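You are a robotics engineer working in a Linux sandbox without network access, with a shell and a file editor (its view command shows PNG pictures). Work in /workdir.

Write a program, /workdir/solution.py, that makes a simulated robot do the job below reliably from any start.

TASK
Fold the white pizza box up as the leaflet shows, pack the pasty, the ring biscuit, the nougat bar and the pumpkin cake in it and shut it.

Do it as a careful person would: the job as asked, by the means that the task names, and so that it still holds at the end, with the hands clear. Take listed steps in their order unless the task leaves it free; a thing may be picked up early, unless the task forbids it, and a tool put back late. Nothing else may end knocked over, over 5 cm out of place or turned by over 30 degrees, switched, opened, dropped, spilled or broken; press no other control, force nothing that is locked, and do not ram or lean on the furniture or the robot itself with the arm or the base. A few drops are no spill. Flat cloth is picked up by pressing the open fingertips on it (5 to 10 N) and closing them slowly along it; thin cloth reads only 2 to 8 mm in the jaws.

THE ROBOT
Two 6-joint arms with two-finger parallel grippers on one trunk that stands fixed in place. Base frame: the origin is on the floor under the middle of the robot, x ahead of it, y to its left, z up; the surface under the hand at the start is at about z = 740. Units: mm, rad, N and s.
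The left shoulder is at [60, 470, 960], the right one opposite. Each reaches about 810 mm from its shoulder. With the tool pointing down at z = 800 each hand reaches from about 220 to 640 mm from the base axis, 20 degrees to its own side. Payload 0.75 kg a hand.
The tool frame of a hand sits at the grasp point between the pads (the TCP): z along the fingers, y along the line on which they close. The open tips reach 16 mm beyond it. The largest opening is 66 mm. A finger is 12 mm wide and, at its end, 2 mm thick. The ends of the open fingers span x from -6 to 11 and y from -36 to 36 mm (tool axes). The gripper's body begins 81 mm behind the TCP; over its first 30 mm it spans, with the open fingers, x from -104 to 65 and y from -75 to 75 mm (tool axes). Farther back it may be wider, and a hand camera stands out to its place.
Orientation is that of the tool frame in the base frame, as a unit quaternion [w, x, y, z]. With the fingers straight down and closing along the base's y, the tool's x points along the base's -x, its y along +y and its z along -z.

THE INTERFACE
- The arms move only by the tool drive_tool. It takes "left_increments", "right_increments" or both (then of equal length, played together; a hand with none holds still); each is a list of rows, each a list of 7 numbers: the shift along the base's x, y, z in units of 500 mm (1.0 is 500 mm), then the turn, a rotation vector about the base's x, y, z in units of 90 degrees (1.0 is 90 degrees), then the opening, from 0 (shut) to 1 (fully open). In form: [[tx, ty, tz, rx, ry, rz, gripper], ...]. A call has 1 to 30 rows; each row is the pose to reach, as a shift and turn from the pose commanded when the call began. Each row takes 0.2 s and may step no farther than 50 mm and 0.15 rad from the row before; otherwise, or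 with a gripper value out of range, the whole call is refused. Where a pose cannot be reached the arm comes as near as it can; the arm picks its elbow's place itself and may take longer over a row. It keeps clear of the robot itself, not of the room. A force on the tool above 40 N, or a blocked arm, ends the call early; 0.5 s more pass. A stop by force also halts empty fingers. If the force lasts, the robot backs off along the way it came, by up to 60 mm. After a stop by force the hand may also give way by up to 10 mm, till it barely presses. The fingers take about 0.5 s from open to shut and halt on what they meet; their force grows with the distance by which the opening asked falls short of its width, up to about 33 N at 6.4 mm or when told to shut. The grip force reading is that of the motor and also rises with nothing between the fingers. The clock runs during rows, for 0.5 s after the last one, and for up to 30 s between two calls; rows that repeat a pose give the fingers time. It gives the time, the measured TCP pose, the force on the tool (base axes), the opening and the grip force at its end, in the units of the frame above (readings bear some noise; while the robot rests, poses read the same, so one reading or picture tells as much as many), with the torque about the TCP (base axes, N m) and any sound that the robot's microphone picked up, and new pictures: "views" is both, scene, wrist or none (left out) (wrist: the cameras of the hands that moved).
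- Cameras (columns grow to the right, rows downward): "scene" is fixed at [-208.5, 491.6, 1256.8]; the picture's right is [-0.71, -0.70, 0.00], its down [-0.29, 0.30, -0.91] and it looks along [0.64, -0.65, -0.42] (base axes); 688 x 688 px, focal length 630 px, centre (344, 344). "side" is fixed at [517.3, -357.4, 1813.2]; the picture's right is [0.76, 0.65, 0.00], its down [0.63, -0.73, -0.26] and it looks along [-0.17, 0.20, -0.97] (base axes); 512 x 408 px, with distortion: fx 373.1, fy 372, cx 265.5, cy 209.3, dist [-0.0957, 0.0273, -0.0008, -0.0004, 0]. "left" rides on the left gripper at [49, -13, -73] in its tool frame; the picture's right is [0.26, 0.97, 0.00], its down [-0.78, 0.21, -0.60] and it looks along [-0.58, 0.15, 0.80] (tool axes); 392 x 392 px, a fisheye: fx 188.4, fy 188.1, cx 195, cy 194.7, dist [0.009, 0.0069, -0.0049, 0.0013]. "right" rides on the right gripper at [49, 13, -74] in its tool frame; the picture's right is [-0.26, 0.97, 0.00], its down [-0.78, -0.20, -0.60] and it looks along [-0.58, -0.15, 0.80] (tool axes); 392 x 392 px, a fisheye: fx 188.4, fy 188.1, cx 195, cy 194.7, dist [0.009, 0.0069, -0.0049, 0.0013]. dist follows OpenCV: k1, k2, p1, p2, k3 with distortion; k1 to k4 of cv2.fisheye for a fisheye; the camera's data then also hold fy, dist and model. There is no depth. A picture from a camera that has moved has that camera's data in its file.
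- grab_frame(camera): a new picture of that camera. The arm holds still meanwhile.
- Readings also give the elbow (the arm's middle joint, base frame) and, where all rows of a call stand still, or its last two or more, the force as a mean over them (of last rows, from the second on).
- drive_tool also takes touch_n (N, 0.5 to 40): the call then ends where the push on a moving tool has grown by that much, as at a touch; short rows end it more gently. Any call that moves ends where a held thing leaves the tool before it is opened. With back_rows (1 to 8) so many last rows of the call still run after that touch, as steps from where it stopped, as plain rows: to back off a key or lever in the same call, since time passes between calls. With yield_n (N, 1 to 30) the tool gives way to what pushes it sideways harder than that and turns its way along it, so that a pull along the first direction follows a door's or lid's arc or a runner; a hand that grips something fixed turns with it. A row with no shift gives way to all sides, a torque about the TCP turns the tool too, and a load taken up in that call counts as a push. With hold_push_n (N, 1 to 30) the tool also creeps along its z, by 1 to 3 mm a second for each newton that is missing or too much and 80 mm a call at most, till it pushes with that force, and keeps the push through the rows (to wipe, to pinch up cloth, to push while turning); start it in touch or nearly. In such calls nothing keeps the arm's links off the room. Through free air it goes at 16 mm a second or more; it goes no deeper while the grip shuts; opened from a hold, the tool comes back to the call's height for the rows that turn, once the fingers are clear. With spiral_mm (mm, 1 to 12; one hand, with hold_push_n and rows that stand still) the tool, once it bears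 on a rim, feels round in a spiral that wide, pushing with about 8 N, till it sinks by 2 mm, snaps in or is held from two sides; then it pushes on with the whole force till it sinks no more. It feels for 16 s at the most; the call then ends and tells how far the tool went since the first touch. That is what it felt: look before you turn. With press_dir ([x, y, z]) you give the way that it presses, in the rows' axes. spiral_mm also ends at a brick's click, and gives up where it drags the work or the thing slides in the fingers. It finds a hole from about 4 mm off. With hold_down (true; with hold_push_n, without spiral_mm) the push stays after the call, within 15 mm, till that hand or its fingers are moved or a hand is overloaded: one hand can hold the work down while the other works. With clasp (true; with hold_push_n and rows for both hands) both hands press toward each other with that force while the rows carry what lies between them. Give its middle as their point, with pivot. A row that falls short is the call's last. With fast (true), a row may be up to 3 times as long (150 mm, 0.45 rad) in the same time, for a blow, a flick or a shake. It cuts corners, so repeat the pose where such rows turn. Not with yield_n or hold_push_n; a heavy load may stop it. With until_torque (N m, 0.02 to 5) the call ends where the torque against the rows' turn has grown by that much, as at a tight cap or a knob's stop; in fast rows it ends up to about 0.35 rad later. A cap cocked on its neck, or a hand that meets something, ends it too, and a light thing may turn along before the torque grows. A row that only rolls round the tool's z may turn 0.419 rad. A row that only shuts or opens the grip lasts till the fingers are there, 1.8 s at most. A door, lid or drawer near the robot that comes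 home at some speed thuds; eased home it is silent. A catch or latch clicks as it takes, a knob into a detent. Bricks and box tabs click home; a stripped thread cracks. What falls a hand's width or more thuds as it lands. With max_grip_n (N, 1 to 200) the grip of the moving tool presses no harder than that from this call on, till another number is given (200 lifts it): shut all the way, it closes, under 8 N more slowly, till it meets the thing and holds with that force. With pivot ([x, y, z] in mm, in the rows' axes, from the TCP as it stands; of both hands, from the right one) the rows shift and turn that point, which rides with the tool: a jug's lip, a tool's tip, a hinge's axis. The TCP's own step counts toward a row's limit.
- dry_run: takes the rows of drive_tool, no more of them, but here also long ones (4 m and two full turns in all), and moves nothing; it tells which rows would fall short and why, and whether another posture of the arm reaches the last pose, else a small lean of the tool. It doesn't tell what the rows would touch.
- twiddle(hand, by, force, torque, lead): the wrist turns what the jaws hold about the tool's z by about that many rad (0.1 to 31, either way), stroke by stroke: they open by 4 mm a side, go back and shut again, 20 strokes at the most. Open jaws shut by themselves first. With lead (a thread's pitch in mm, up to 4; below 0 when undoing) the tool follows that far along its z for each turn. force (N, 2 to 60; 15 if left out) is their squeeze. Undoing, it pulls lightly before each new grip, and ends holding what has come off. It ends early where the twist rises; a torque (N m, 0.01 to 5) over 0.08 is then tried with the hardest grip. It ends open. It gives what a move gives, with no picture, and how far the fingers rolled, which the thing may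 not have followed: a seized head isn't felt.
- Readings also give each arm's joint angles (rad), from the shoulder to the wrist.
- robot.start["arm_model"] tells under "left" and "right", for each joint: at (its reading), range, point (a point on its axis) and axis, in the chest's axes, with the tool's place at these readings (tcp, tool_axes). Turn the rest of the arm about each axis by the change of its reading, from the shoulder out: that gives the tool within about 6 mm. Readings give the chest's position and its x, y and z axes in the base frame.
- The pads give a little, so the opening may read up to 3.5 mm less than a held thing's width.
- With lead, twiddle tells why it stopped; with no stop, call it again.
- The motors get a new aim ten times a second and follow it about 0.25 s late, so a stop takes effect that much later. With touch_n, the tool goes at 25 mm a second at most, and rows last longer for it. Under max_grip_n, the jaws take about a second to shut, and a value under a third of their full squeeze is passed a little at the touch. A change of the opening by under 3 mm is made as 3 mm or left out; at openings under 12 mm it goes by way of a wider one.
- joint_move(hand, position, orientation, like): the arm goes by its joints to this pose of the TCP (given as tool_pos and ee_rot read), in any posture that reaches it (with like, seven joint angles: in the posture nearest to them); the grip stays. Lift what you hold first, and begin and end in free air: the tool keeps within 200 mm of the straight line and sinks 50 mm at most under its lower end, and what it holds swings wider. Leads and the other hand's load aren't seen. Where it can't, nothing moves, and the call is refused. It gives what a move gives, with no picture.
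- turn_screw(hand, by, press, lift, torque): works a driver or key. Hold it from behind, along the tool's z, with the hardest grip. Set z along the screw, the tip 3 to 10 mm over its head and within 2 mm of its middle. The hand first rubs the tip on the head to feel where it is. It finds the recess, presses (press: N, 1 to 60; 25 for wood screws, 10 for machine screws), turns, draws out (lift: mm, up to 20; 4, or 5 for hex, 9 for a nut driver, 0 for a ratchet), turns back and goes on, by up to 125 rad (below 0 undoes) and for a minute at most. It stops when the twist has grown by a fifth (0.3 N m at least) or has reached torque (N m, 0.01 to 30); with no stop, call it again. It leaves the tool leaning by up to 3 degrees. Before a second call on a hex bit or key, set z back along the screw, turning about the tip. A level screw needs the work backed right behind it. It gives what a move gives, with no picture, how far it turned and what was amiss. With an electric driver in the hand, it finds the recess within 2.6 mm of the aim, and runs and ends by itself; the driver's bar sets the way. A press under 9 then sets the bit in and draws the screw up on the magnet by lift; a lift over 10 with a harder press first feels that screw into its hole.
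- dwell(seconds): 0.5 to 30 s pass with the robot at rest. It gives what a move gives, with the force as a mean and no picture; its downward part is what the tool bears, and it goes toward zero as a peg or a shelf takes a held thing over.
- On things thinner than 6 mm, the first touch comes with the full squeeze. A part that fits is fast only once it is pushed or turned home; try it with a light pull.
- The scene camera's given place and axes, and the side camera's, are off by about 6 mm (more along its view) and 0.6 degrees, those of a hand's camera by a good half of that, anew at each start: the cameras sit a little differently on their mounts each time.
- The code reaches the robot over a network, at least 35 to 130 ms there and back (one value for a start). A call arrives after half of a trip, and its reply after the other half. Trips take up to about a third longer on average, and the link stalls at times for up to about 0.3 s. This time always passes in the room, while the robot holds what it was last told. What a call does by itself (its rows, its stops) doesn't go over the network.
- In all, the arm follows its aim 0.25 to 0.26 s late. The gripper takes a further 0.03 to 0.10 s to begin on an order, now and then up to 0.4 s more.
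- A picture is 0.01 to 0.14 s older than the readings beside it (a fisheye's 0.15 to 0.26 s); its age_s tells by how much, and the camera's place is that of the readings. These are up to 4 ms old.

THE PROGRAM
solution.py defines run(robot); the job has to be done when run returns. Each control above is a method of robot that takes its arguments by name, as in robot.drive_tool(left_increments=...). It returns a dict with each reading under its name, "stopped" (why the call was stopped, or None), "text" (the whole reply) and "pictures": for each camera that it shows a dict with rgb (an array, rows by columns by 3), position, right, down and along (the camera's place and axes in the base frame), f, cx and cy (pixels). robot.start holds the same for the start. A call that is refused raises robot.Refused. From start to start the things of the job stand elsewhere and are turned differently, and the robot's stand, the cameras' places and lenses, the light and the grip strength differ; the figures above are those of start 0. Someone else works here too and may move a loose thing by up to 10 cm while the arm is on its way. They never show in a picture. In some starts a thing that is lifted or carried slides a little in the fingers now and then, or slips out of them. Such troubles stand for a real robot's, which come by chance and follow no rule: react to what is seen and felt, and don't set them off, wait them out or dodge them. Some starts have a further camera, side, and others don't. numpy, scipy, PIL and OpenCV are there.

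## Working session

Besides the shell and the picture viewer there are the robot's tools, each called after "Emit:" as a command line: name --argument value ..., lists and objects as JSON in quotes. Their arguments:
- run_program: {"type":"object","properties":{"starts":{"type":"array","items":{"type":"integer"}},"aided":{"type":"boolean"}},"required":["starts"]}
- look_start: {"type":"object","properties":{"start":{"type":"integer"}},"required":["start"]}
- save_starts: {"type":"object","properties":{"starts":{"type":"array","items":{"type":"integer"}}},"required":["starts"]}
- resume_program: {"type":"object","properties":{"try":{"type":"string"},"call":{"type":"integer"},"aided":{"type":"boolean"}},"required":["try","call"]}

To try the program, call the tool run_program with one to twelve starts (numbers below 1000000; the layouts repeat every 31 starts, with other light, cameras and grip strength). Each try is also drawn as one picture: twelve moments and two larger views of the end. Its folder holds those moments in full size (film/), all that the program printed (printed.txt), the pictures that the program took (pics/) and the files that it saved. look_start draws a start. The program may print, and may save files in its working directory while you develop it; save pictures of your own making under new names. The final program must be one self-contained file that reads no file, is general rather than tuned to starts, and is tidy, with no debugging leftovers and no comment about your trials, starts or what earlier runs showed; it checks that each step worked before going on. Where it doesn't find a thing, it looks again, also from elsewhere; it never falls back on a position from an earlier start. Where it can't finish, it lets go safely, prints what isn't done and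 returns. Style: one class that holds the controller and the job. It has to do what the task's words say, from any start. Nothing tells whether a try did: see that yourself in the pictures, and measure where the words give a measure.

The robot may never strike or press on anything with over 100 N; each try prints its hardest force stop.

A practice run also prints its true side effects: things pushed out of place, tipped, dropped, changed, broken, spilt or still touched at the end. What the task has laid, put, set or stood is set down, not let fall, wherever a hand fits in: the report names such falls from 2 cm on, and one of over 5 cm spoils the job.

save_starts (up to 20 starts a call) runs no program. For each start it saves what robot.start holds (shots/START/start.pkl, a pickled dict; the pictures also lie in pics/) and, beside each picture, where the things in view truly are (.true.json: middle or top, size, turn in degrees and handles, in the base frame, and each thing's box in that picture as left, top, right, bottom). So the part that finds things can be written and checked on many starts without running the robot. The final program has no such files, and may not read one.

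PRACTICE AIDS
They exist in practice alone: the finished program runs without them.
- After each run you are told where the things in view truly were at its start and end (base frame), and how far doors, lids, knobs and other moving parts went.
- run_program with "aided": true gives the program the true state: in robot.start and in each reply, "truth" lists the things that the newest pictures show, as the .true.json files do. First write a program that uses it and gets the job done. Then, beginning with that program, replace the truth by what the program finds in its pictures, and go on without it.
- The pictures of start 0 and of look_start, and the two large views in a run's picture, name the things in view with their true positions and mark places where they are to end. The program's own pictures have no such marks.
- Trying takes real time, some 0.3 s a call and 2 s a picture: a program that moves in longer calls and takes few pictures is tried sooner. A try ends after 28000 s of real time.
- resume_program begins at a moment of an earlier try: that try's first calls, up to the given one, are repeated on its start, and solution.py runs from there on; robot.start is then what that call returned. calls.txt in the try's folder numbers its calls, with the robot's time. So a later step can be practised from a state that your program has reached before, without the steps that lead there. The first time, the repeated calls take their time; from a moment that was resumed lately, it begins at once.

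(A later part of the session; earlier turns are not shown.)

```bash
cd /workdir; ls; ls dev; wc -l dev/p_*.py dev/har.py; ls runs | tail -15
```

```text
dev
pics
runs
shots
solution.py
start0
__pycache__
base.py
build.sh
cam.py
ctl.py
exp.py
f.sh
fake.py
foods.pkl
geo.py
har.py
id_004_start1.pkl
id_004_start4.pkl
kin.py
l1.png
lay.py
m1.png
m2.png
m3.png
maps.pkl
mont.py
o.sh
old_job.py
ops.py
ov.py
p_ctl.py
p_geo.py
p_job.py
p_plan.py
p_see.py
packer.py
show.py
summ.py
t1.py
t10.py
t11.py
t12.py
t13.py
t14.py
t15.py
t16.py
t17.py
t18.py
t19.py
t2.py
t20.py
t21.py
t22.py
t23.py
t24.py
t25.py
t26.py
t27.py
t28.py
t29.py
t3.py
t30.py
t31.py
t32.py
t4.py
t5.py
t6.py
t7.py
t8.py
t9.py
v.png
v.py
vis.py
   215 dev/p_ctl.py
   794 dev/p_geo.py
   544 dev/p_job.py
   114 dev/p_plan.py
   254 dev/p_see.py
    93 dev/har.py
  2014 total
097_start320
097_start323
097_start334
098_start345
098_start347
098_start353
098_start355
098_start356
098_start357
098_start359
098_start360
098_start361
098_start362
098_start364
098_start366
```

```bash
cd /workdir/dev; cat p_see.py
```

```text
    # ------------------------------------------------------------ calibrating

    def picture(self, name):
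        """A new picture of a camera, and where that camera is."""
        return self.view(name, self.call('grab_frame', camera=name)['pictures'][name])

    def view(self, name, picture):
        """A picture, with a smoothed copy and the part of it that is worth looking at, and its camera's pose."""
        if name in SIGN:
            camera, clear = self.camera(name), clear_part(picture, inv(self.mount[name]), self.gap(name))
        else:
            camera, clear = camera_pose(picture), np.ones(picture['rgb'].shape[:2], np.uint8)
        picture = dict(picture, clear=clear, smooth=cv2.GaussianBlur(np.float32(picture['rgb']), (0, 0), 0.7))
        if self.leaflet is not None:
            blank_out(picture, inv(camera) @ self.leaflet, LEAFLET_FACE)
        return picture, camera

    def fit_freely(self, picture, camera, box):
        """The box's pose in the camera's frame, trusting neither: pose, covariance, hits, share."""
        start = inv(camera) @ box
        x, _, _, _ = fit_outline([picture], lambda x: ([twist(x[:6]) @ start @ planar(*x[6:])], self.angles),
                                 [8] * 3 + [0.04] * 3 + [20, 20, 4], (22, 15, 10, 6))
        start = twist(x[:6]) @ start @ planar(*x[6:])
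        x, covariance, hits, share = fit_outline([picture], lambda x: ([twist(x) @ start], self.angles),
                                                 [10] * 3 + [0.04] * 3, (4, 3, 3))
        return twist(x) @ start, covariance, hits, share

    def search_box(self, views):
        """Finds the box anywhere on the table, roughly. Returns whether it did."""
        best = (0, None)
        for picture, camera in views:
            for box in box_candidates(picture, camera, self.angles, 3):
                T, _, hits, share = self.fit_freely(picture, camera, box)
                found = camera @ T
                if share > 0.45 and hits > best[0] and found[2, 2] > 0.98 and abs(found[2, 3] - TABLE) < 45:
                    best = (hits, planar(*found[:2, 3], heading(found), TABLE))
        if best[0] > 80:
            self.box = best[1]
        return best[0] > 80

    def adjust(self, sights):
        """Fits the arms' errors and the box's place to sights of the box. Returns each sight's misfit."""
        hands = sorted({sight[0] for sight in sights})
        whiten = [np.linalg.inv(np.linalg.cholesky(covariance + np.diag([0.4] * 3 + [0.0015] * 3) ** 2))
                  for _, _, _, covariance in sights]

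        def residuals(x):
            box = planar(*x[:3], TABLE)
            errors = dict(zip(hands, x[3:].reshape(-1, 18) * ARM_SPREAD))
            parts = []
            for (hand, q, T, _), W in zip(sights, whiten):
                camera = true_tool(hand, q, errors[hand]) @ self.mount[hand] @ twist(errors[hand][12:])
                parts.append(W @ untwist(T @ inv(box) @ camera))
            return np.concatenate(parts + [x[3:]])

        x = np.concatenate([self.box[:2, 3], [heading(self.box)]] + [self.errors[hand] / ARM_SPREAD for hand in hands])
        fit = least_squares(residuals, x, loss='soft_l1', f_scale=2.0, max_nfev=30)
        self.box = planar(*fit.x[:3], TABLE)
        self.errors.update(zip(hands, fit.x[3:].reshape(-1, 18) * ARM_SPREAD))
        return norm(fit.fun[:6 * len(sights)].reshape(-1, 6), axis=1)

    def viewpoints(self, hand):
        """Varied tool poses from which a hand's camera sees the blank."""
        if hand == 'right':
            anchor = self.box
            plan = [(0, -60, 210, 0, 0, 0), (0, 40, 150, -45, 0, 25), (-20, 60, 170, -90, -25, 0),
                    (0, -40, 130, -90, 28, 0), (0, -150, 150, -110, 0, -20), (-40, -260, 140, 20, 0, 0),
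                    (0, -250, 150, 90, -15, -20), (-20, -120, 130, 90, 28, 0), (0, -30, 140, 100, -28, 0),
                    (0, 20, 140, 140, 0, -25), (-30, -80, 130, 170, 0, 0), (-60, -30, 130, 0, -10, -30)]
        else:
            front = apply(self.box, [0, 120, 0])
            anchor = planar(np.clip(front[0] - 40, 300, 420), max(front[1] + 40, 20), 0, TABLE)
            plan = [(0, 80, 230, -90, 0, 0), (-40, 0, 150, -60, 0, 10), (0, -60, 130, -20, -10, 25),
                    (40, -70, 150, -130, -25, 25), (0, -40, 130, -90, 10, 30), (100, 60, 190, -110, -20, 10),
                    (-40, 120, 180, -75, 10, -10), (-20, -80, 140, -160, -10, 30)]
        for x, y, height, turn, lean_x, lean_y in plan:
            R = rexp(rad([-lean_y, lean_x, 0])) @ rz(rad(turn)) @ DOWN
            p = apply(anchor, [x, y, height])
            p[0] = max(p[0], 290 - min(lean_x, 0) * 1.5)
            for _ in range(8):
                if self.reach(hand, pose(R, p)) is not None:
                    yield pose(R, p)
                    break
                p[:2] += 15 * unit((SHOULDER[hand] - p)[:2])

    def calibrate(self):
        """Learns from pictures of the flat blank how the hands truly stand against their readings.

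        Returns those pictures, each with its camera's pose.
        """
        views = [self.view(name, picture) for name, picture in self.robot.start['pictures'].items()]
        for hand in SIGN:
            self.synchronise(hand)
        self.park('left')
        if not self.search_box(views):
            self.find_box()
        for _ in range(3):
            sights, pictures = [], []
            for hand in ('right', 'left'):
                for T in self.viewpoints(hand):
                    self.travel(hand, T)
                    picture, camera = self.picture(hand)
                    pictures.append((picture, hand, self.joints(hand)))
                    seen, covariance, hits, share = self.fit_freely(picture, camera, self.box)
                    if hits > 50 and share > 0.5:
                        sights.append((hand, self.joints(hand), seen, covariance))
                        misfit = self.adjust(sights)
                self.park(hand)
            good = [sight[0] for sight, miss in zip(sights, misfit) if miss < 6] if sights else []
            if good.count('right') >= 9 and good.count('left') >= 5:
                self.adjust([sight for sight, miss in zip(sights, misfit) if miss < 6])
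                return [(picture, self.camera(hand, q)) for picture, hand, q in pictures]
            self.errors = {hand: np.zeros(18) for hand in SIGN}
            self.find_box()
        raise Trouble('the pictures of the blank do not agree')

    def find_box(self):
        """Looks for the box all over the table, from several places."""
        for y in (-300, -120, -450):
            self.travel('right', pose(DOWN, [340, y, TABLE + 260]), over=160)
            if self.search_box([self.picture(name) for name in self.robot.start['pictures'] if name != 'left']):
                return
        raise Trouble('the box is not to be seen')

    def look_round(self, views):
        """Finds the table's edge, the leaflet and the tray."""
        self.edge, self.leaflet = survey(views, self.box)
        self.seek_tray(views)
        self.park('left')

    def seek_tray(self, views):
        """Looks for the tray all over the table. Returns the views."""
        for height in (220, 290):
            for x, y, turn in ((330, 140, 0), (470, 200, 0), (440, 120, -60)):
                self.travel('left', pose(rz(rad(turn)) @ DOWN, [x - height + 220, y, TABLE + height]), OPEN)
                views = views + [self.picture('left')]
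            tray = find_tray(views)
            if tray is not None:
                self.tray = tray
                return views
        raise Trouble('the tray is not to be seen')

    # ------------------------------------------------------------ keeping track of things

    def look_down(self, hand, spots, turns=(0, 90, 180, -90)):
        """Views from these frames above the table, or from as near as the hand gets, each with it turned another way."""
        views, used = [], []
        for spot in spots:
            choices = []
            for turn in turns:
                T = spot @ planar(0, 0, turn) @ pose(DOWN)
                T[0, 3] = max(T[0, 3], 260)
                for short in range(20):
                    if self.handy(hand, [T]):
                        roll = abs(self.reach(hand, T)[5] - self.joints(hand)[5])
                        choices.append((20 * used.count(turn) + roll + 0.3 * short, turn, T))
                        break
                    T[:2, 3] += 15 * unit((SHOULDER[hand] - T[:3, 3])[:2])
            if choices:
                _, turn, T = min(choices)
                used.append(turn)
                self.travel(hand, T, OPEN)
                views.append(self.picture(hand))
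        return views

    def expect(self, name, angle, doubt):
        self.angles[name], self.doubt[name] = angle, doubt

    def distrust(self):
        """Puts every crease in doubt that was worked on and isn't settled for good."""
        self.doubt = {name: doubt if doubt < 1 else max(doubt, 20) for name, doubt in self.doubt.items()}

    def height(self):
        """How high the box stands."""
        return rim_points(np.eye(4), self.angles, RIM_PANEL, lifted(RIM_POINT, 1))[:, 2].max()

    def locate(self, focus, beyond=None):
        """Takes the box's place and its doubtful angles from views above one or two points of it. Returns those."""
        self.park('left')
        over = 275 if self.angles.get('back wall', 0) > 10 else 175
        spots = (focus, focus if beyond is None else beyond)
        views = self.look_down('right', [self.box @ planar(*spot, 0, over) for spot in spots])
        if self.doubt.get('front wall', 0) > 3:           # its angle shows well only from outside
            views += self.look_down('right', [self.box @ planar(0, 175, -90, 160)], (-25, 25))
        box, angles, share = track_box(views, self.box, self.angles, self.doubt)
        if share < 0.62:
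            self.say(f'poor {share:.2f}')
            views += self.look_down('right', [self.box @ planar(0, y, 0, 275) for y in (60, -60, -180)])
            self.distrust()
            starts = [self.box]
            if self.search_box(views):
                starts.append(self.box)
            box, angles, share = max((track_box(views, start, self.angles, self.doubt) for start in starts),
                                     key=lambda fit: agreement(views, *fit[:2]))
        if share < 0.45:
            self.find_box()
            raise Trouble('the box does not look as it should')
        self.located(box, angles, share, views)
        self.box = box
        self.angles.update({name: angle for name, angle in angles.items() if self.doubt[name] > 3})
        self.doubt = {name: min(doubt, 3) for name, doubt in self.doubt.items()}
        return views

    def check_box(self, hand):
        """Makes sure by a hand's camera that the box still stands where it was last seen."""
        picture, camera = self.picture(hand)
        _, _, px, normal = silhouette(picture, inv(camera) @ self.box, self.angles)
        self.checked(hand, len(px), len(px) and card_edges(picture, px, normal, 6)[1].mean())
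        if self.wary < 8 and len(px) > 40 and card_edges(picture, px, normal, 6)[1].mean() < 0.4:
            raise Trouble('the box is not where it was')

    def look_at_tray(self):
        """Finds the tray anew. Returns views of it."""
        self.park('right')
        before = self.tray
        views = self.look_down('left', [before @ planar(x, 0, 0, 190) for x in (-70, 0, 70)])
        tray = find_tray(masked(views, self.box, self.angles))
        if tray is None or apart(tray, before)[0] > 50:
            views = self.seek_tray(masked(views, self.box, self.angles))
        else:
            self.tray = tray
        if apart(self.tray, before)[1] > np.pi / 2:
            self.tray = self.tray @ planar(0, 0, 180)
        return views

    def spot(self, name, views, middle, reach):
        """Notes where a food lies outside the box, if the views show it within reach of a place; says whether they do."""
        others = {other: food for other, food in self.foods.items() if other != name}
        score, food = find_food(name, masked(views, self.box, self.angles), middle[:3, 3], reach, others)
        self.spotted(name, score, food, reach)
        if score > CLEARLY:
            self.foods[name] = raised(food, TRAY_FLOOR * (self.off_tray(food[None, :3, 3]) < 0))
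        return score > CLEARLY

    def find_foods(self, names):
        """Looks for these foods on the tray, then all round it and the box. Returns those that it doesn't find."""
        views = self.look_at_tray()
        self.foods = {name: food for name, food in self.foods.items() if name not in names}
        missing = [name for name in TINTS if name in names and not self.spot(name, views, self.tray, 150)]
        if missing:
            middle = planar(*(self.tray + self.box)[:2, 3] / 2, 0, TABLE)
            views += self.look_down('left', [middle @ planar(x, y, 0, 200) for x in (-90, 90) for y in (-60, 160)])
        return [name for name in missing if not self.spot(name, views, middle, 350)]

    def find_packed(self, name, views):
        """Notes where a food lies in the box, if the views show it there; says whether they do."""
        others = {other: self.box @ T for other, T in self.packed.items()}
        score, food = find_food(name, masked(views, self.box, self.angles, True), self.box[:3, 3], 85, others, True)
        self.spotted(name, score, food, 0)
        seen = score > CLEARLY and np.abs(apply(inv(self.box), food[:3, 3])[:2]).max() < 76
        if seen:
            self.packed[name] = inv(self.box) @ food
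        return seen
```

```bash
cd /workdir/dev; sed -n 1,420p p_geo.py
```

```text
"""Folds the pizza box, packs the four foods in it and shuts it.

Units are mm, N and s; angles of panels and of the hand's lean are in degrees. Poses are 4 x 4 matrices.
The box frame has its origin under the middle of the base, x toward the left side and y toward the front wall.
"""
import re
from contextlib import suppress
from functools import partial
from itertools import product

import cv2
import numpy as np
from scipy.ndimage import map_coordinates
from scipy.optimize import least_squares
from scipy.spatial.transform import Rotation

rad, deg, norm = np.radians, np.degrees, np.linalg.norm
TABLE = 740.0
PLATFORM_FRONT, PLATFORM_TOP = 165.0, 833.0
DOWN = np.diag([-1.0, 1.0, -1.0])


# ---------------------------------------------------------------- geometry

def rx(a):
    return np.array([[1, 0, 0], [0, np.cos(a), -np.sin(a)], [0, np.sin(a), np.cos(a)]])


def ry(a):
    return np.array([[np.cos(a), 0, np.sin(a)], [0, 1, 0], [-np.sin(a), 0, np.cos(a)]])


def rz(a):
    return np.array([[np.cos(a), -np.sin(a), 0], [np.sin(a), np.cos(a), 0], [0, 0, 1]])


def rexp(vector):
    return cv2.Rodrigues(np.array(vector, float))[0]


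def rlog(R):
    return Rotation.from_matrix(R).as_rotvec()


def pose(R=np.eye(3), p=(0, 0, 0)):
    T = np.eye(4)
    T[:3, :3], T[:3, 3] = R, p
    return T


def planar(x, y, angle, z=0.0):
    return pose(rz(rad(angle)), [x, y, z])


def raised(T, z):
    return planar(0, 0, 0, z) @ T


def heading(T):
    return deg(np.arctan2(T[1, 0], T[0, 0]))


def twist(x):
    """The pose of a shift x[:3] and a turn x[3:6]."""
    return pose(rexp(x[3:6]), x[:3])


def untwist(T):
    return np.r_[T[:3, 3], rlog(T[:3, :3])]


def inv(T):
    return pose(T[:3, :3].T, -T[:3, :3].T @ T[:3, 3])


def apply(T, points):
    return np.asarray(points, float) @ T[:3, :3].T + T[:3, 3]


def apply_all(poses, points):
    """The points as each of several poses places them."""
    return points @ poses[:, :3, :3].transpose(0, 2, 1) + poses[:, None, :3, 3]


def unit(v):
    return np.asarray(v, float) / (norm(v, axis=-1, keepdims=True) + 1e-12)


def lifted(points, z):
    points = np.asarray(points, float)
    return np.concatenate([points, np.full(points.shape[:-1] + (1,), z)], -1)


def apart(A, B):
    """Distance and angle (rad) between two poses."""
    return norm(A[:3, 3] - B[:3, 3]), norm(rlog(B[:3, :3] @ A[:3, :3].T))


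def blend(A, B, s):
    return pose(rexp(rlog(B[:3, :3] @ A[:3, :3].T) * s) @ A[:3, :3], A[:3, 3] + (B[:3, 3] - A[:3, 3]) * s)


def between(A, B, step, turn):
    """Poses from A (left out) to B in steps no longer than step and turn (rad)."""
    d, a = apart(A, B)
    n = int(max(d / step, a / turn)) + 1
    return [blend(A, B, i / n) for i in range(1, n + 1)]


# ---------------------------------------------------------------- arms

SIGN = {'left': -1, 'right': 1}
OTHER = {'left': 'right', 'right': 'left'}
SHOULDER = {'left': np.array([60, 470, 960.0]), 'right': np.array([60, -470, 960.0])}
UPPER_ARM, FOREARM, HAND = np.array([59.55, 0, 300]), 300.0, 199.7
LIMITS = np.array([[-3.054, 3.054], [-1.815, 1.2217], [0.035, 3.106], [-3.054, 3.054], [-1.832, 2.199],
                   [-3.054, 3.054]])
BAND = np.array([3.5, 9.5, 9, 4, 5.5, 3]) * 1e-3      # rad by which friction makes each joint trail
SAG = np.array([0, 55, 23, 80, 85, 0]) * 1e-3         # rad of sag for each metre of the hand's lever
STIFFNESS = np.array([150, 210, 210, 100, 150, 100.0])  # N m / rad
# Spread of an arm's unknown errors: joint zeros, place of its base, place of its camera.
ARM_SPREAD = np.r_[[0.04] * 6, [3.0] * 3, [0.006] * 3, [3.5] * 3, [0.007] * 3]
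TIP = np.array([2.5, 0, 16])                          # between the fingertips, in the tool frame
OPEN = 66.0
PRESS, EASY = 20.0, 12.0                              # N with which a fingertip holds the card down, or lightly
# Corners of a finger in the tool frame, y counted outward from its pad's end.
FINGER = np.array([[x, y, z] for xs, ys, z in (((-2, 7), (0, 2), 16), ((-27, 27), (5, 24), -41),
                                               ((-27, 27), (5, 40), -70)) for x in xs for y in ys], float)
# Corners of the gripper's rail, its two camera brackets and the wrist.
BODY = np.array([[x, side * y, z] for side in (1, -1) for x, y, z in (
    (-30, 75, -70), (30, 75, -70), (65, 25, -75), (-100, 22, -102), (-104, 22, -128), (-45, 45, -200), (45, 45, -200))])


def hand_points(gap, count=6):
    """Points on the outside of the hand, in the tool frame."""
    fingers = np.vstack([FINGER * [1, side, 1] + [0, side * gap / 2, 0] for side in (1, -1)]).reshape(2, 3, 4, 3)
    return np.vstack([np.linspace(fingers[:, :2], fingers[:, 1:], count, endpoint=False).reshape(-1, 3), BODY])


def chain(hand, q):
    """Tool pose, and a point on and the direction of each joint's axis."""
    s = SIGN[hand]
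    R1 = rz(s * q[0])
    R2 = R1 @ ry(q[1])
    R3 = R2 @ ry(q[2])
    R4 = R3 @ rz(s * q[3])
    R5 = R4 @ ry(q[4])
    elbow = SHOULDER[hand] + R2 @ UPPER_ARM
    wrist = elbow + R3[:, 2] * FOREARM
    points = np.array([SHOULDER[hand], SHOULDER[hand], elbow, wrist, wrist, wrist])
    axes = np.array([s * R1[:, 2], R1[:, 1], R1[:, 1], s * R3[:, 2], R4[:, 1], s * R5[:, 2]])
    return pose(R5 @ rz(s * q[5]), wrist + R5[:, 2] * HAND), points, axes


def forward(hand, q):
    return chain(hand, q)[0]


def jacobian(hand, q):
    T, points, axes = chain(hand, q)
    return np.cross(axes, T[:3, 3] - points).T


def levers(hand, q):
    """The lever (m) of the hand's weight about each joint."""
    T, points, axes = chain(hand, q)
    return (np.cross((T[:3, 3] + points[3]) / 2 - points, [0, 0, -1]) * axes).sum(1) / 1000


def inverse(hand, T):
    """Joint angles with the elbow up, or None where the pose is too far."""
    s = SIGN[hand]
    w = T[:3, 3] - T[:3, 2] * HAND - SHOULDER[hand]
    d, upper, bend = norm(w), norm(UPPER_ARM), np.arctan2(UPPER_ARM[0], UPPER_ARM[2])
    if not 150 < d < upper + FOREARM:
        return None
    azimuth = np.arctan2(w[1], w[0])
    q1 = np.arctan2(np.hypot(w[0], w[1]), w[2]) - np.arccos((upper**2 + d**2 - FOREARM**2) / (2 * upper * d)) - bend
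    q2 = np.pi - np.arccos((upper**2 + FOREARM**2 - d**2) / (2 * FOREARM * upper)) + bend
    M = (rz(azimuth) @ ry(q1 + q2)).T @ T[:3, :3]
    return np.array([s * azimuth, q1, q2, s * np.arctan2(M[1, 2], M[0, 2]), np.arccos(np.clip(M[2, 2], -1, 1)),
                     s * np.arctan2(M[2, 1], -M[2, 0])])


def wrist_bend(offsets, fingers):
    """The angle between forearm and fingers, for wrists at these offsets from the shoulder."""
    d, level = norm(offsets, axis=-1), unit(offsets * [1, 1, 0])
    cosine = (FOREARM**2 + d**2 - UPPER_ARM @ UPPER_ARM) / (2 * FOREARM * d)
    pitch = np.arccos(offsets[..., 2] / d) + np.arccos(np.clip(cosine, -1, 1))
    return np.arccos(np.clip(np.sin(pitch) * (level * fingers).sum(-1) + np.cos(pitch) * fingers[..., 2], -1, 1))


def true_tool(hand, q, errors):
    return pose(rexp(errors[9:12]), errors[6:9]) @ forward(hand, q + errors[:6])


# ---------------------------------------------------------------- the blank

def mirrored(outline):
    return [(-u, v) for u, v in outline][::-1]


HALF_WIDTH, HALF_LENGTH, WALL, CARD = 91.3, 95.6, 50.8, 2.0
SIDE = [(HALF_WIDTH, -92.8), (142.1, -92.8), (142.1, 92.8), (HALF_WIDTH, 92.8)]
FRONT_EAR = [(94, 92.8), (140.6, 92.8), (140.6, 132.5), (129.5, 153.2), (94, 153.2)]
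BACK_EAR = [(94, -92.8), (94, -149.2), (129.5, -149.2), (140.6, -128.5), (140.6, -92.8)]
TABBED_EDGE = [(85.8, 201.4), (69, 201.4), (67, 203.7), (34, 203.7), (32, 201.4)]
WING = [(87.1, -151), (87.1, -322.5), (131, -305), (131, -197.4), (124.5, -183.5), (115, -169.5), (103, -157.5)]
# Each panel of the flat blank: parent, a point on its crease, the crease's direction, outline (anticlockwise).
PANELS = {
    'base': (None, (0, 0), (1, 0), [(-HALF_WIDTH, -HALF_LENGTH), (HALF_WIDTH, -HALF_LENGTH),
                                    (HALF_WIDTH, HALF_LENGTH), (-HALF_WIDTH, HALF_LENGTH)]),
    'left side': ('base', (HALF_WIDTH, 0), (0, -1), SIDE),
    'right side': ('base', (-HALF_WIDTH, 0), (0, 1), mirrored(SIDE)),
    'left front ear': ('left side', (117, 92.8), (1, 0), FRONT_EAR),
    'right front ear': ('right side', (-117, 92.8), (1, 0), mirrored(FRONT_EAR)),
    'left back ear': ('left side', (117, -92.8), (-1, 0), BACK_EAR),
    'right back ear': ('right side', (-117, -92.8), (-1, 0), mirrored(BACK_EAR)),
    'front wall': ('base', (0, HALF_LENGTH), (1, 0),
                   [(-92.3, HALF_LENGTH), (92.3, HALF_LENGTH), (92.3, 146.3), (-92.3, 146.3)]),
    'wall top': ('front wall', (0, 146.3), (1, 0), [(-89.4, 146.3), (89.4, 146.3), (89.4, 152), (-89.4, 152)]),
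    'inner wall': ('wall top', (0, 152), (1, 0), [(-89.4, 152), (89.4, 152)] + TABBED_EDGE + mirrored(TABBED_EDGE)),
    'back wall': ('base', (0, -HALF_LENGTH), (-1, 0),
                  [(-92.3, -146.3), (92.3, -146.3), (92.3, -HALF_LENGTH), (-92.3, -HALF_LENGTH)]),
    'lid': ('back wall', (0, -146.3), (-1, 0), [(-87.1, -329), (87.1, -329), (87.1, -146.3), (-87.1, -146.3)]),
    'left lid wing': ('lid', (87.1, -237), (0, -1), WING),
    'right lid wing': ('lid', (-87.1, -237), (0, 1), mirrored(WING)),
    'lid flap': ('lid', (0, -329), (-1, 0), [(-71.6, -371), (71.6, -371), (83, -329), (-83, -329)]),
}
TRAY, TRAY_FLOOR, LEAFLET = (290.0, 170.0), 4.0, 420.0
LEAFLET_FACE = [(-6, -215, 0), (-6, 215, 0), (130, 215, 270), (130, -215, 270)]
# Each food: length, width, height, and its place in the box.
FOODS = {'pasty': (76, 40, 20, (33, -40)), 'nougat bar': (80, 30, 18, (-36, -40)),
         'pumpkin cake': (60, 34, 20, (36, 37)), 'ring biscuit': (55, 55, 18, (-27, 36))}
# Weights of red, green and blue that set each food off from the tray; the most telling ones come first.
TINTS = {'pumpkin cake': (0.86, -1, 0.17), 'ring biscuit': (0.39, -1, 0.87), 'pasty': (0.81, -1, 0.25),
         'nougat bar': (0.59, -1, 0.62)}
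SOFT_GRIP = 3.5
CLEARLY = 0.9                                         # how well a food has to stand out to count as seen
HOME = (400, -200, 3)                                 # where the box stands best for both arms


def panel_poses(angles):
    """Where each panel goes from its place in the flat blank, for these angles of the creases."""
    poses = {'base': np.eye(4)}
    for name, (parent, point, axis, _) in PANELS.items():
        if parent:
            R, p = rexp(lifted(axis, 0) * rad(angles.get(name, 0.0))), lifted(point, CARD / 2)
            poses[name] = poses[parent] @ pose(R, p - R @ p)
    return poses


def crease(name):
    """The frame of a panel's crease in the flat blank: x runs out along the panel, z up."""
    _, point, axis, _ = PANELS[name]
    return planar(*point, deg(np.arctan2(axis[0], -axis[1])))


def springback(peak):
    """The angle at which a crease rests after it was bent so far."""
    return max(0.595 * (peak - 14.5), 0.0)


def pushing_gap(length, inside, angle, lean):
    """The opening at which the outer finger holds a panel at an angle, the inner one being so far inside its crease."""
    x, z = rz(-rad(lean))[:2, :2] @ [inside + length * np.cos(rad(angle)), length * np.sin(rad(angle))]
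    return max(x - z * np.tan(rad(6)), (inside * np.sin(rad(angle)) + CARD / 2) / np.sin(rad(angle - lean)))


def along_outline(outline, step):
    """Points along a polygon, with its direction at each."""
    corners = np.array(outline, float)
    points, directions = [], []
    for a, b in zip(corners, np.roll(corners, -1, 0)):
        n = max(int(norm(b - a) / step), 1)
        points += [a + (b - a) * (i + 0.5) / n for i in range(n)]
        directions += [unit(b - a)] * n
    return np.array(points), np.array(directions)


def dense(outline):
    corners = np.array(outline, float)
    return np.vstack([np.linspace(a, b, 8, endpoint=False) for a, b in zip(corners, np.roll(corners, -1, 0))])


RIMS = [along_outline(panel[3], 5.0) for panel in PANELS.values()]
RIM_PANEL = np.concatenate([[i] * len(points) for i, (points, _) in enumerate(RIMS)])
RIM_POINT, RIM_DIRECTION = (np.vstack(part) for part in zip(*RIMS))
FACES = {name: lifted(dense(panel[3]), CARD / 2) for name, panel in PANELS.items()}


# ---------------------------------------------------------------- hand poses at the box

# Swing and opening with which the hand folds an ear in, and with which it bends it on toward its side wall.
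EAR_SWING = ((-5, 66), (-20, 48), (-12, 24), (30, 14), (70, 22), (74, 45), (72, 64))
EAR_PRESS = ((0, 30), (30, 22), (70, 24), (72, 45), (68, 62))


def astride(x, y, z, lean, opening, turn, tilt=0.0):
    """Tool pose in a crease's frame with the inner fingertip at x, y, z and the other one outward of it.

    lean tips the hand inward, tilt along the crease; turn (1 or -1) picks the way round.
    """
    R = rx(-rad(tilt)) @ ry(-rad(lean)) @ rz(rad(90 * turn)) @ DOWN
    return pose(R, np.array([x, y, z]) - R @ (TIP + [0, turn * opening / 2, 0]))


def abreast(x, y, z, lean, turn=1):
    """Tool pose in a crease's frame with both fingertips along the crease, about x, y, z; lean tips it outward."""
    R = ry(rad(lean)) @ rz(rad(90 - 90 * turn)) @ DOWN
    return pose(R, np.array([x, y, z]) - R @ TIP)


def straddling(name, inside, turn, lean, opening, z=0, slant=0):
    """One fingertip on the card so far inside a crease, the other one outward of it."""
    return crease(name) @ astride(slant * max(z - 6, 0) - inside, 0, CARD + z, lean, opening, turn)


def folding(name, length):
    """For each way round, poses that the hand goes through in folding a panel up."""
    return {turn: [straddling(name, 62 - length, turn, lean, 58) for lean in (-2, 14, 22, 30, 38, 48)]
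            + [straddling(name, min(length - 2, 45), turn, lean, 29) for lean in (20, 29, 38)] for turn in (1, -1)}


def at_ear(name, turn, swing, opening, z=0, out=0):
    """One fingertip on the flat wall beside an ear, the other one swung round it toward the base."""
    right, back = 1 - 2 * ('right' in name), 1 - 2 * ('back' in name)
    frame = planar(right * (37.3 + out + 0.25 * max(z - 6, 0)), back * 132.8, 90 - right * (90 + back * swing))
    return frame @ astride(0, 0, CARD + z, 3.5, opening, turn)


def caging(inside, lean, opening, z=0):
    """The right hand astride the front wall, toward its far end."""
    return crease('front wall') @ astride(-inside, -45, CARD + z, lean, opening, -1)


def hooking(x, z, opening):
    """The left hand astride the front wall, toward its near end, leaning away from the right one."""
    return crease('front wall') @ astride(x, 50, z, -30, opening, 1, 15)


def steadying(inside, lean, opening, z=0):
    """The right hand astride the inner wall, between its tabs."""
    return crease('wall top') @ astride(-inside, -22, CARD + z, lean, opening, -1)


def scooping(x, z):
    """The left hand leaning outward beside the right one, its lower fingertip so far beyond the wall top's crease."""
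    return crease('wall top') @ astride(x, 72, z, -38, -OPEN, -1, 18)


def pinching(name, turn, z=0):
    """The fingers on both faces of a standing wall."""
    if name == 'front wall':
        return crease(name) @ astride(-3, 0, 26 + z, 0, 0, turn)
    return crease(name) @ astride(0.1 * (26 + z), 0, 26 + z, -6, 0, turn)


def holding_side(z=0):
    """The left hand on the near side wall, leaning toward the front."""
    return crease('front wall') @ abreast(-62 + 0.6 * z, HALF_WIDTH, 28 + z, 38)


def holding_wing(angle, z=0):
    """The right hand on the near wing, close to the lid's crease, with the back wall raised by an angle."""
    T = crease('back wall') @ abreast(0, 0, 0, -np.interp(angle, [0, 10, 20, 45, 85], [0, 3, 8, 25, 46]))
    T[:3, 3] = apply(panel_poses({'back wall': angle})['lid'], [-87.1, -192, 26]) - z * T[:3, 2]
    return T


def behind_lid(turn, x, z, lean=-45):
    """The right hand behind the box, its upper fingertip leading."""
    return crease('back wall') @ astride(x, 0, z, lean, OPEN, turn)


def before_wall(x, z, lean=45):
    """The left hand in front of the box, its fingertips side by side."""
    return crease('front wall') @ abreast(x, 0, z, lean)


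def on_flap(gape, bend, off=3):
    """The left fingertips on the outside of the flap, with the lid still open by so many degrees."""
    flap = panel_poses({'back wall': 90, 'lid': 90 - gape, 'lid flap': bend})['lid flap'] @ crease('lid flap')
    x, _, z = apply(inv(crease('front wall')) @ flap, [min(3.3 * gape - 5, 34), 0, -off])
    return before_wall(x, z)


def holding_food(lean):
    """Tool pose in a food's frame (x along it, the origin under its middle), the fingers on its long sides."""
    R = ry(rad(lean)) @ DOWN
    return pose(R, [0, 0, 10.5] - R @ (TIP - [0, 0, 7]))


def laying(name, lean, place):
    """The poses in which the hand, so leaning, can lay a food at a place in the box without touching the walls."""
    poses = [planar(*place, angle, CARD) @ holding_food(lean) for angle in (90, -90)]
    points = [apply(T, hand_points(FOODS[name][1] + 4)) for T in poses]
    return [T for T, p in zip(poses, points) if np.abs(p[p[:, 2] < WALL + 3, :2]).max() < 88]


def packing():
    """For each way of leaning, the poses in which the left hand lays all the foods."""
    return {sign: [T for name, (*_, place) in FOODS.items() for T in laying(name, sign * (30 if place[1] < 0 else 21), place)
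                   if T[1, 2] < 0] for sign in (1, -1)}


def free_places(name, packed):
    """Places in the box that leave room for a food and the fingers, beginning with those next to its own."""
    length, width, _, own = FOODS[name]
    places = np.array(own) + sorted(product(range(-96, 97, 6), repeat=2), key=norm)
    free = (np.abs(places) < [78 - width / 2, 84 - length / 2]).all(1)
    for other, T in packed.items():
        points = np.array(list(product(range(-40, 41, 4), repeat=2)))
        points = apply(T, lifted(points[food_shape(other, *points.T)], 0))[:, :2]
        free &= (np.abs(points - places[:, None]) > [width / 2 + 11, length / 2 + 3]).any(2).all(1)
    return places[free]


# ---------------------------------------------------------------- pictures
```

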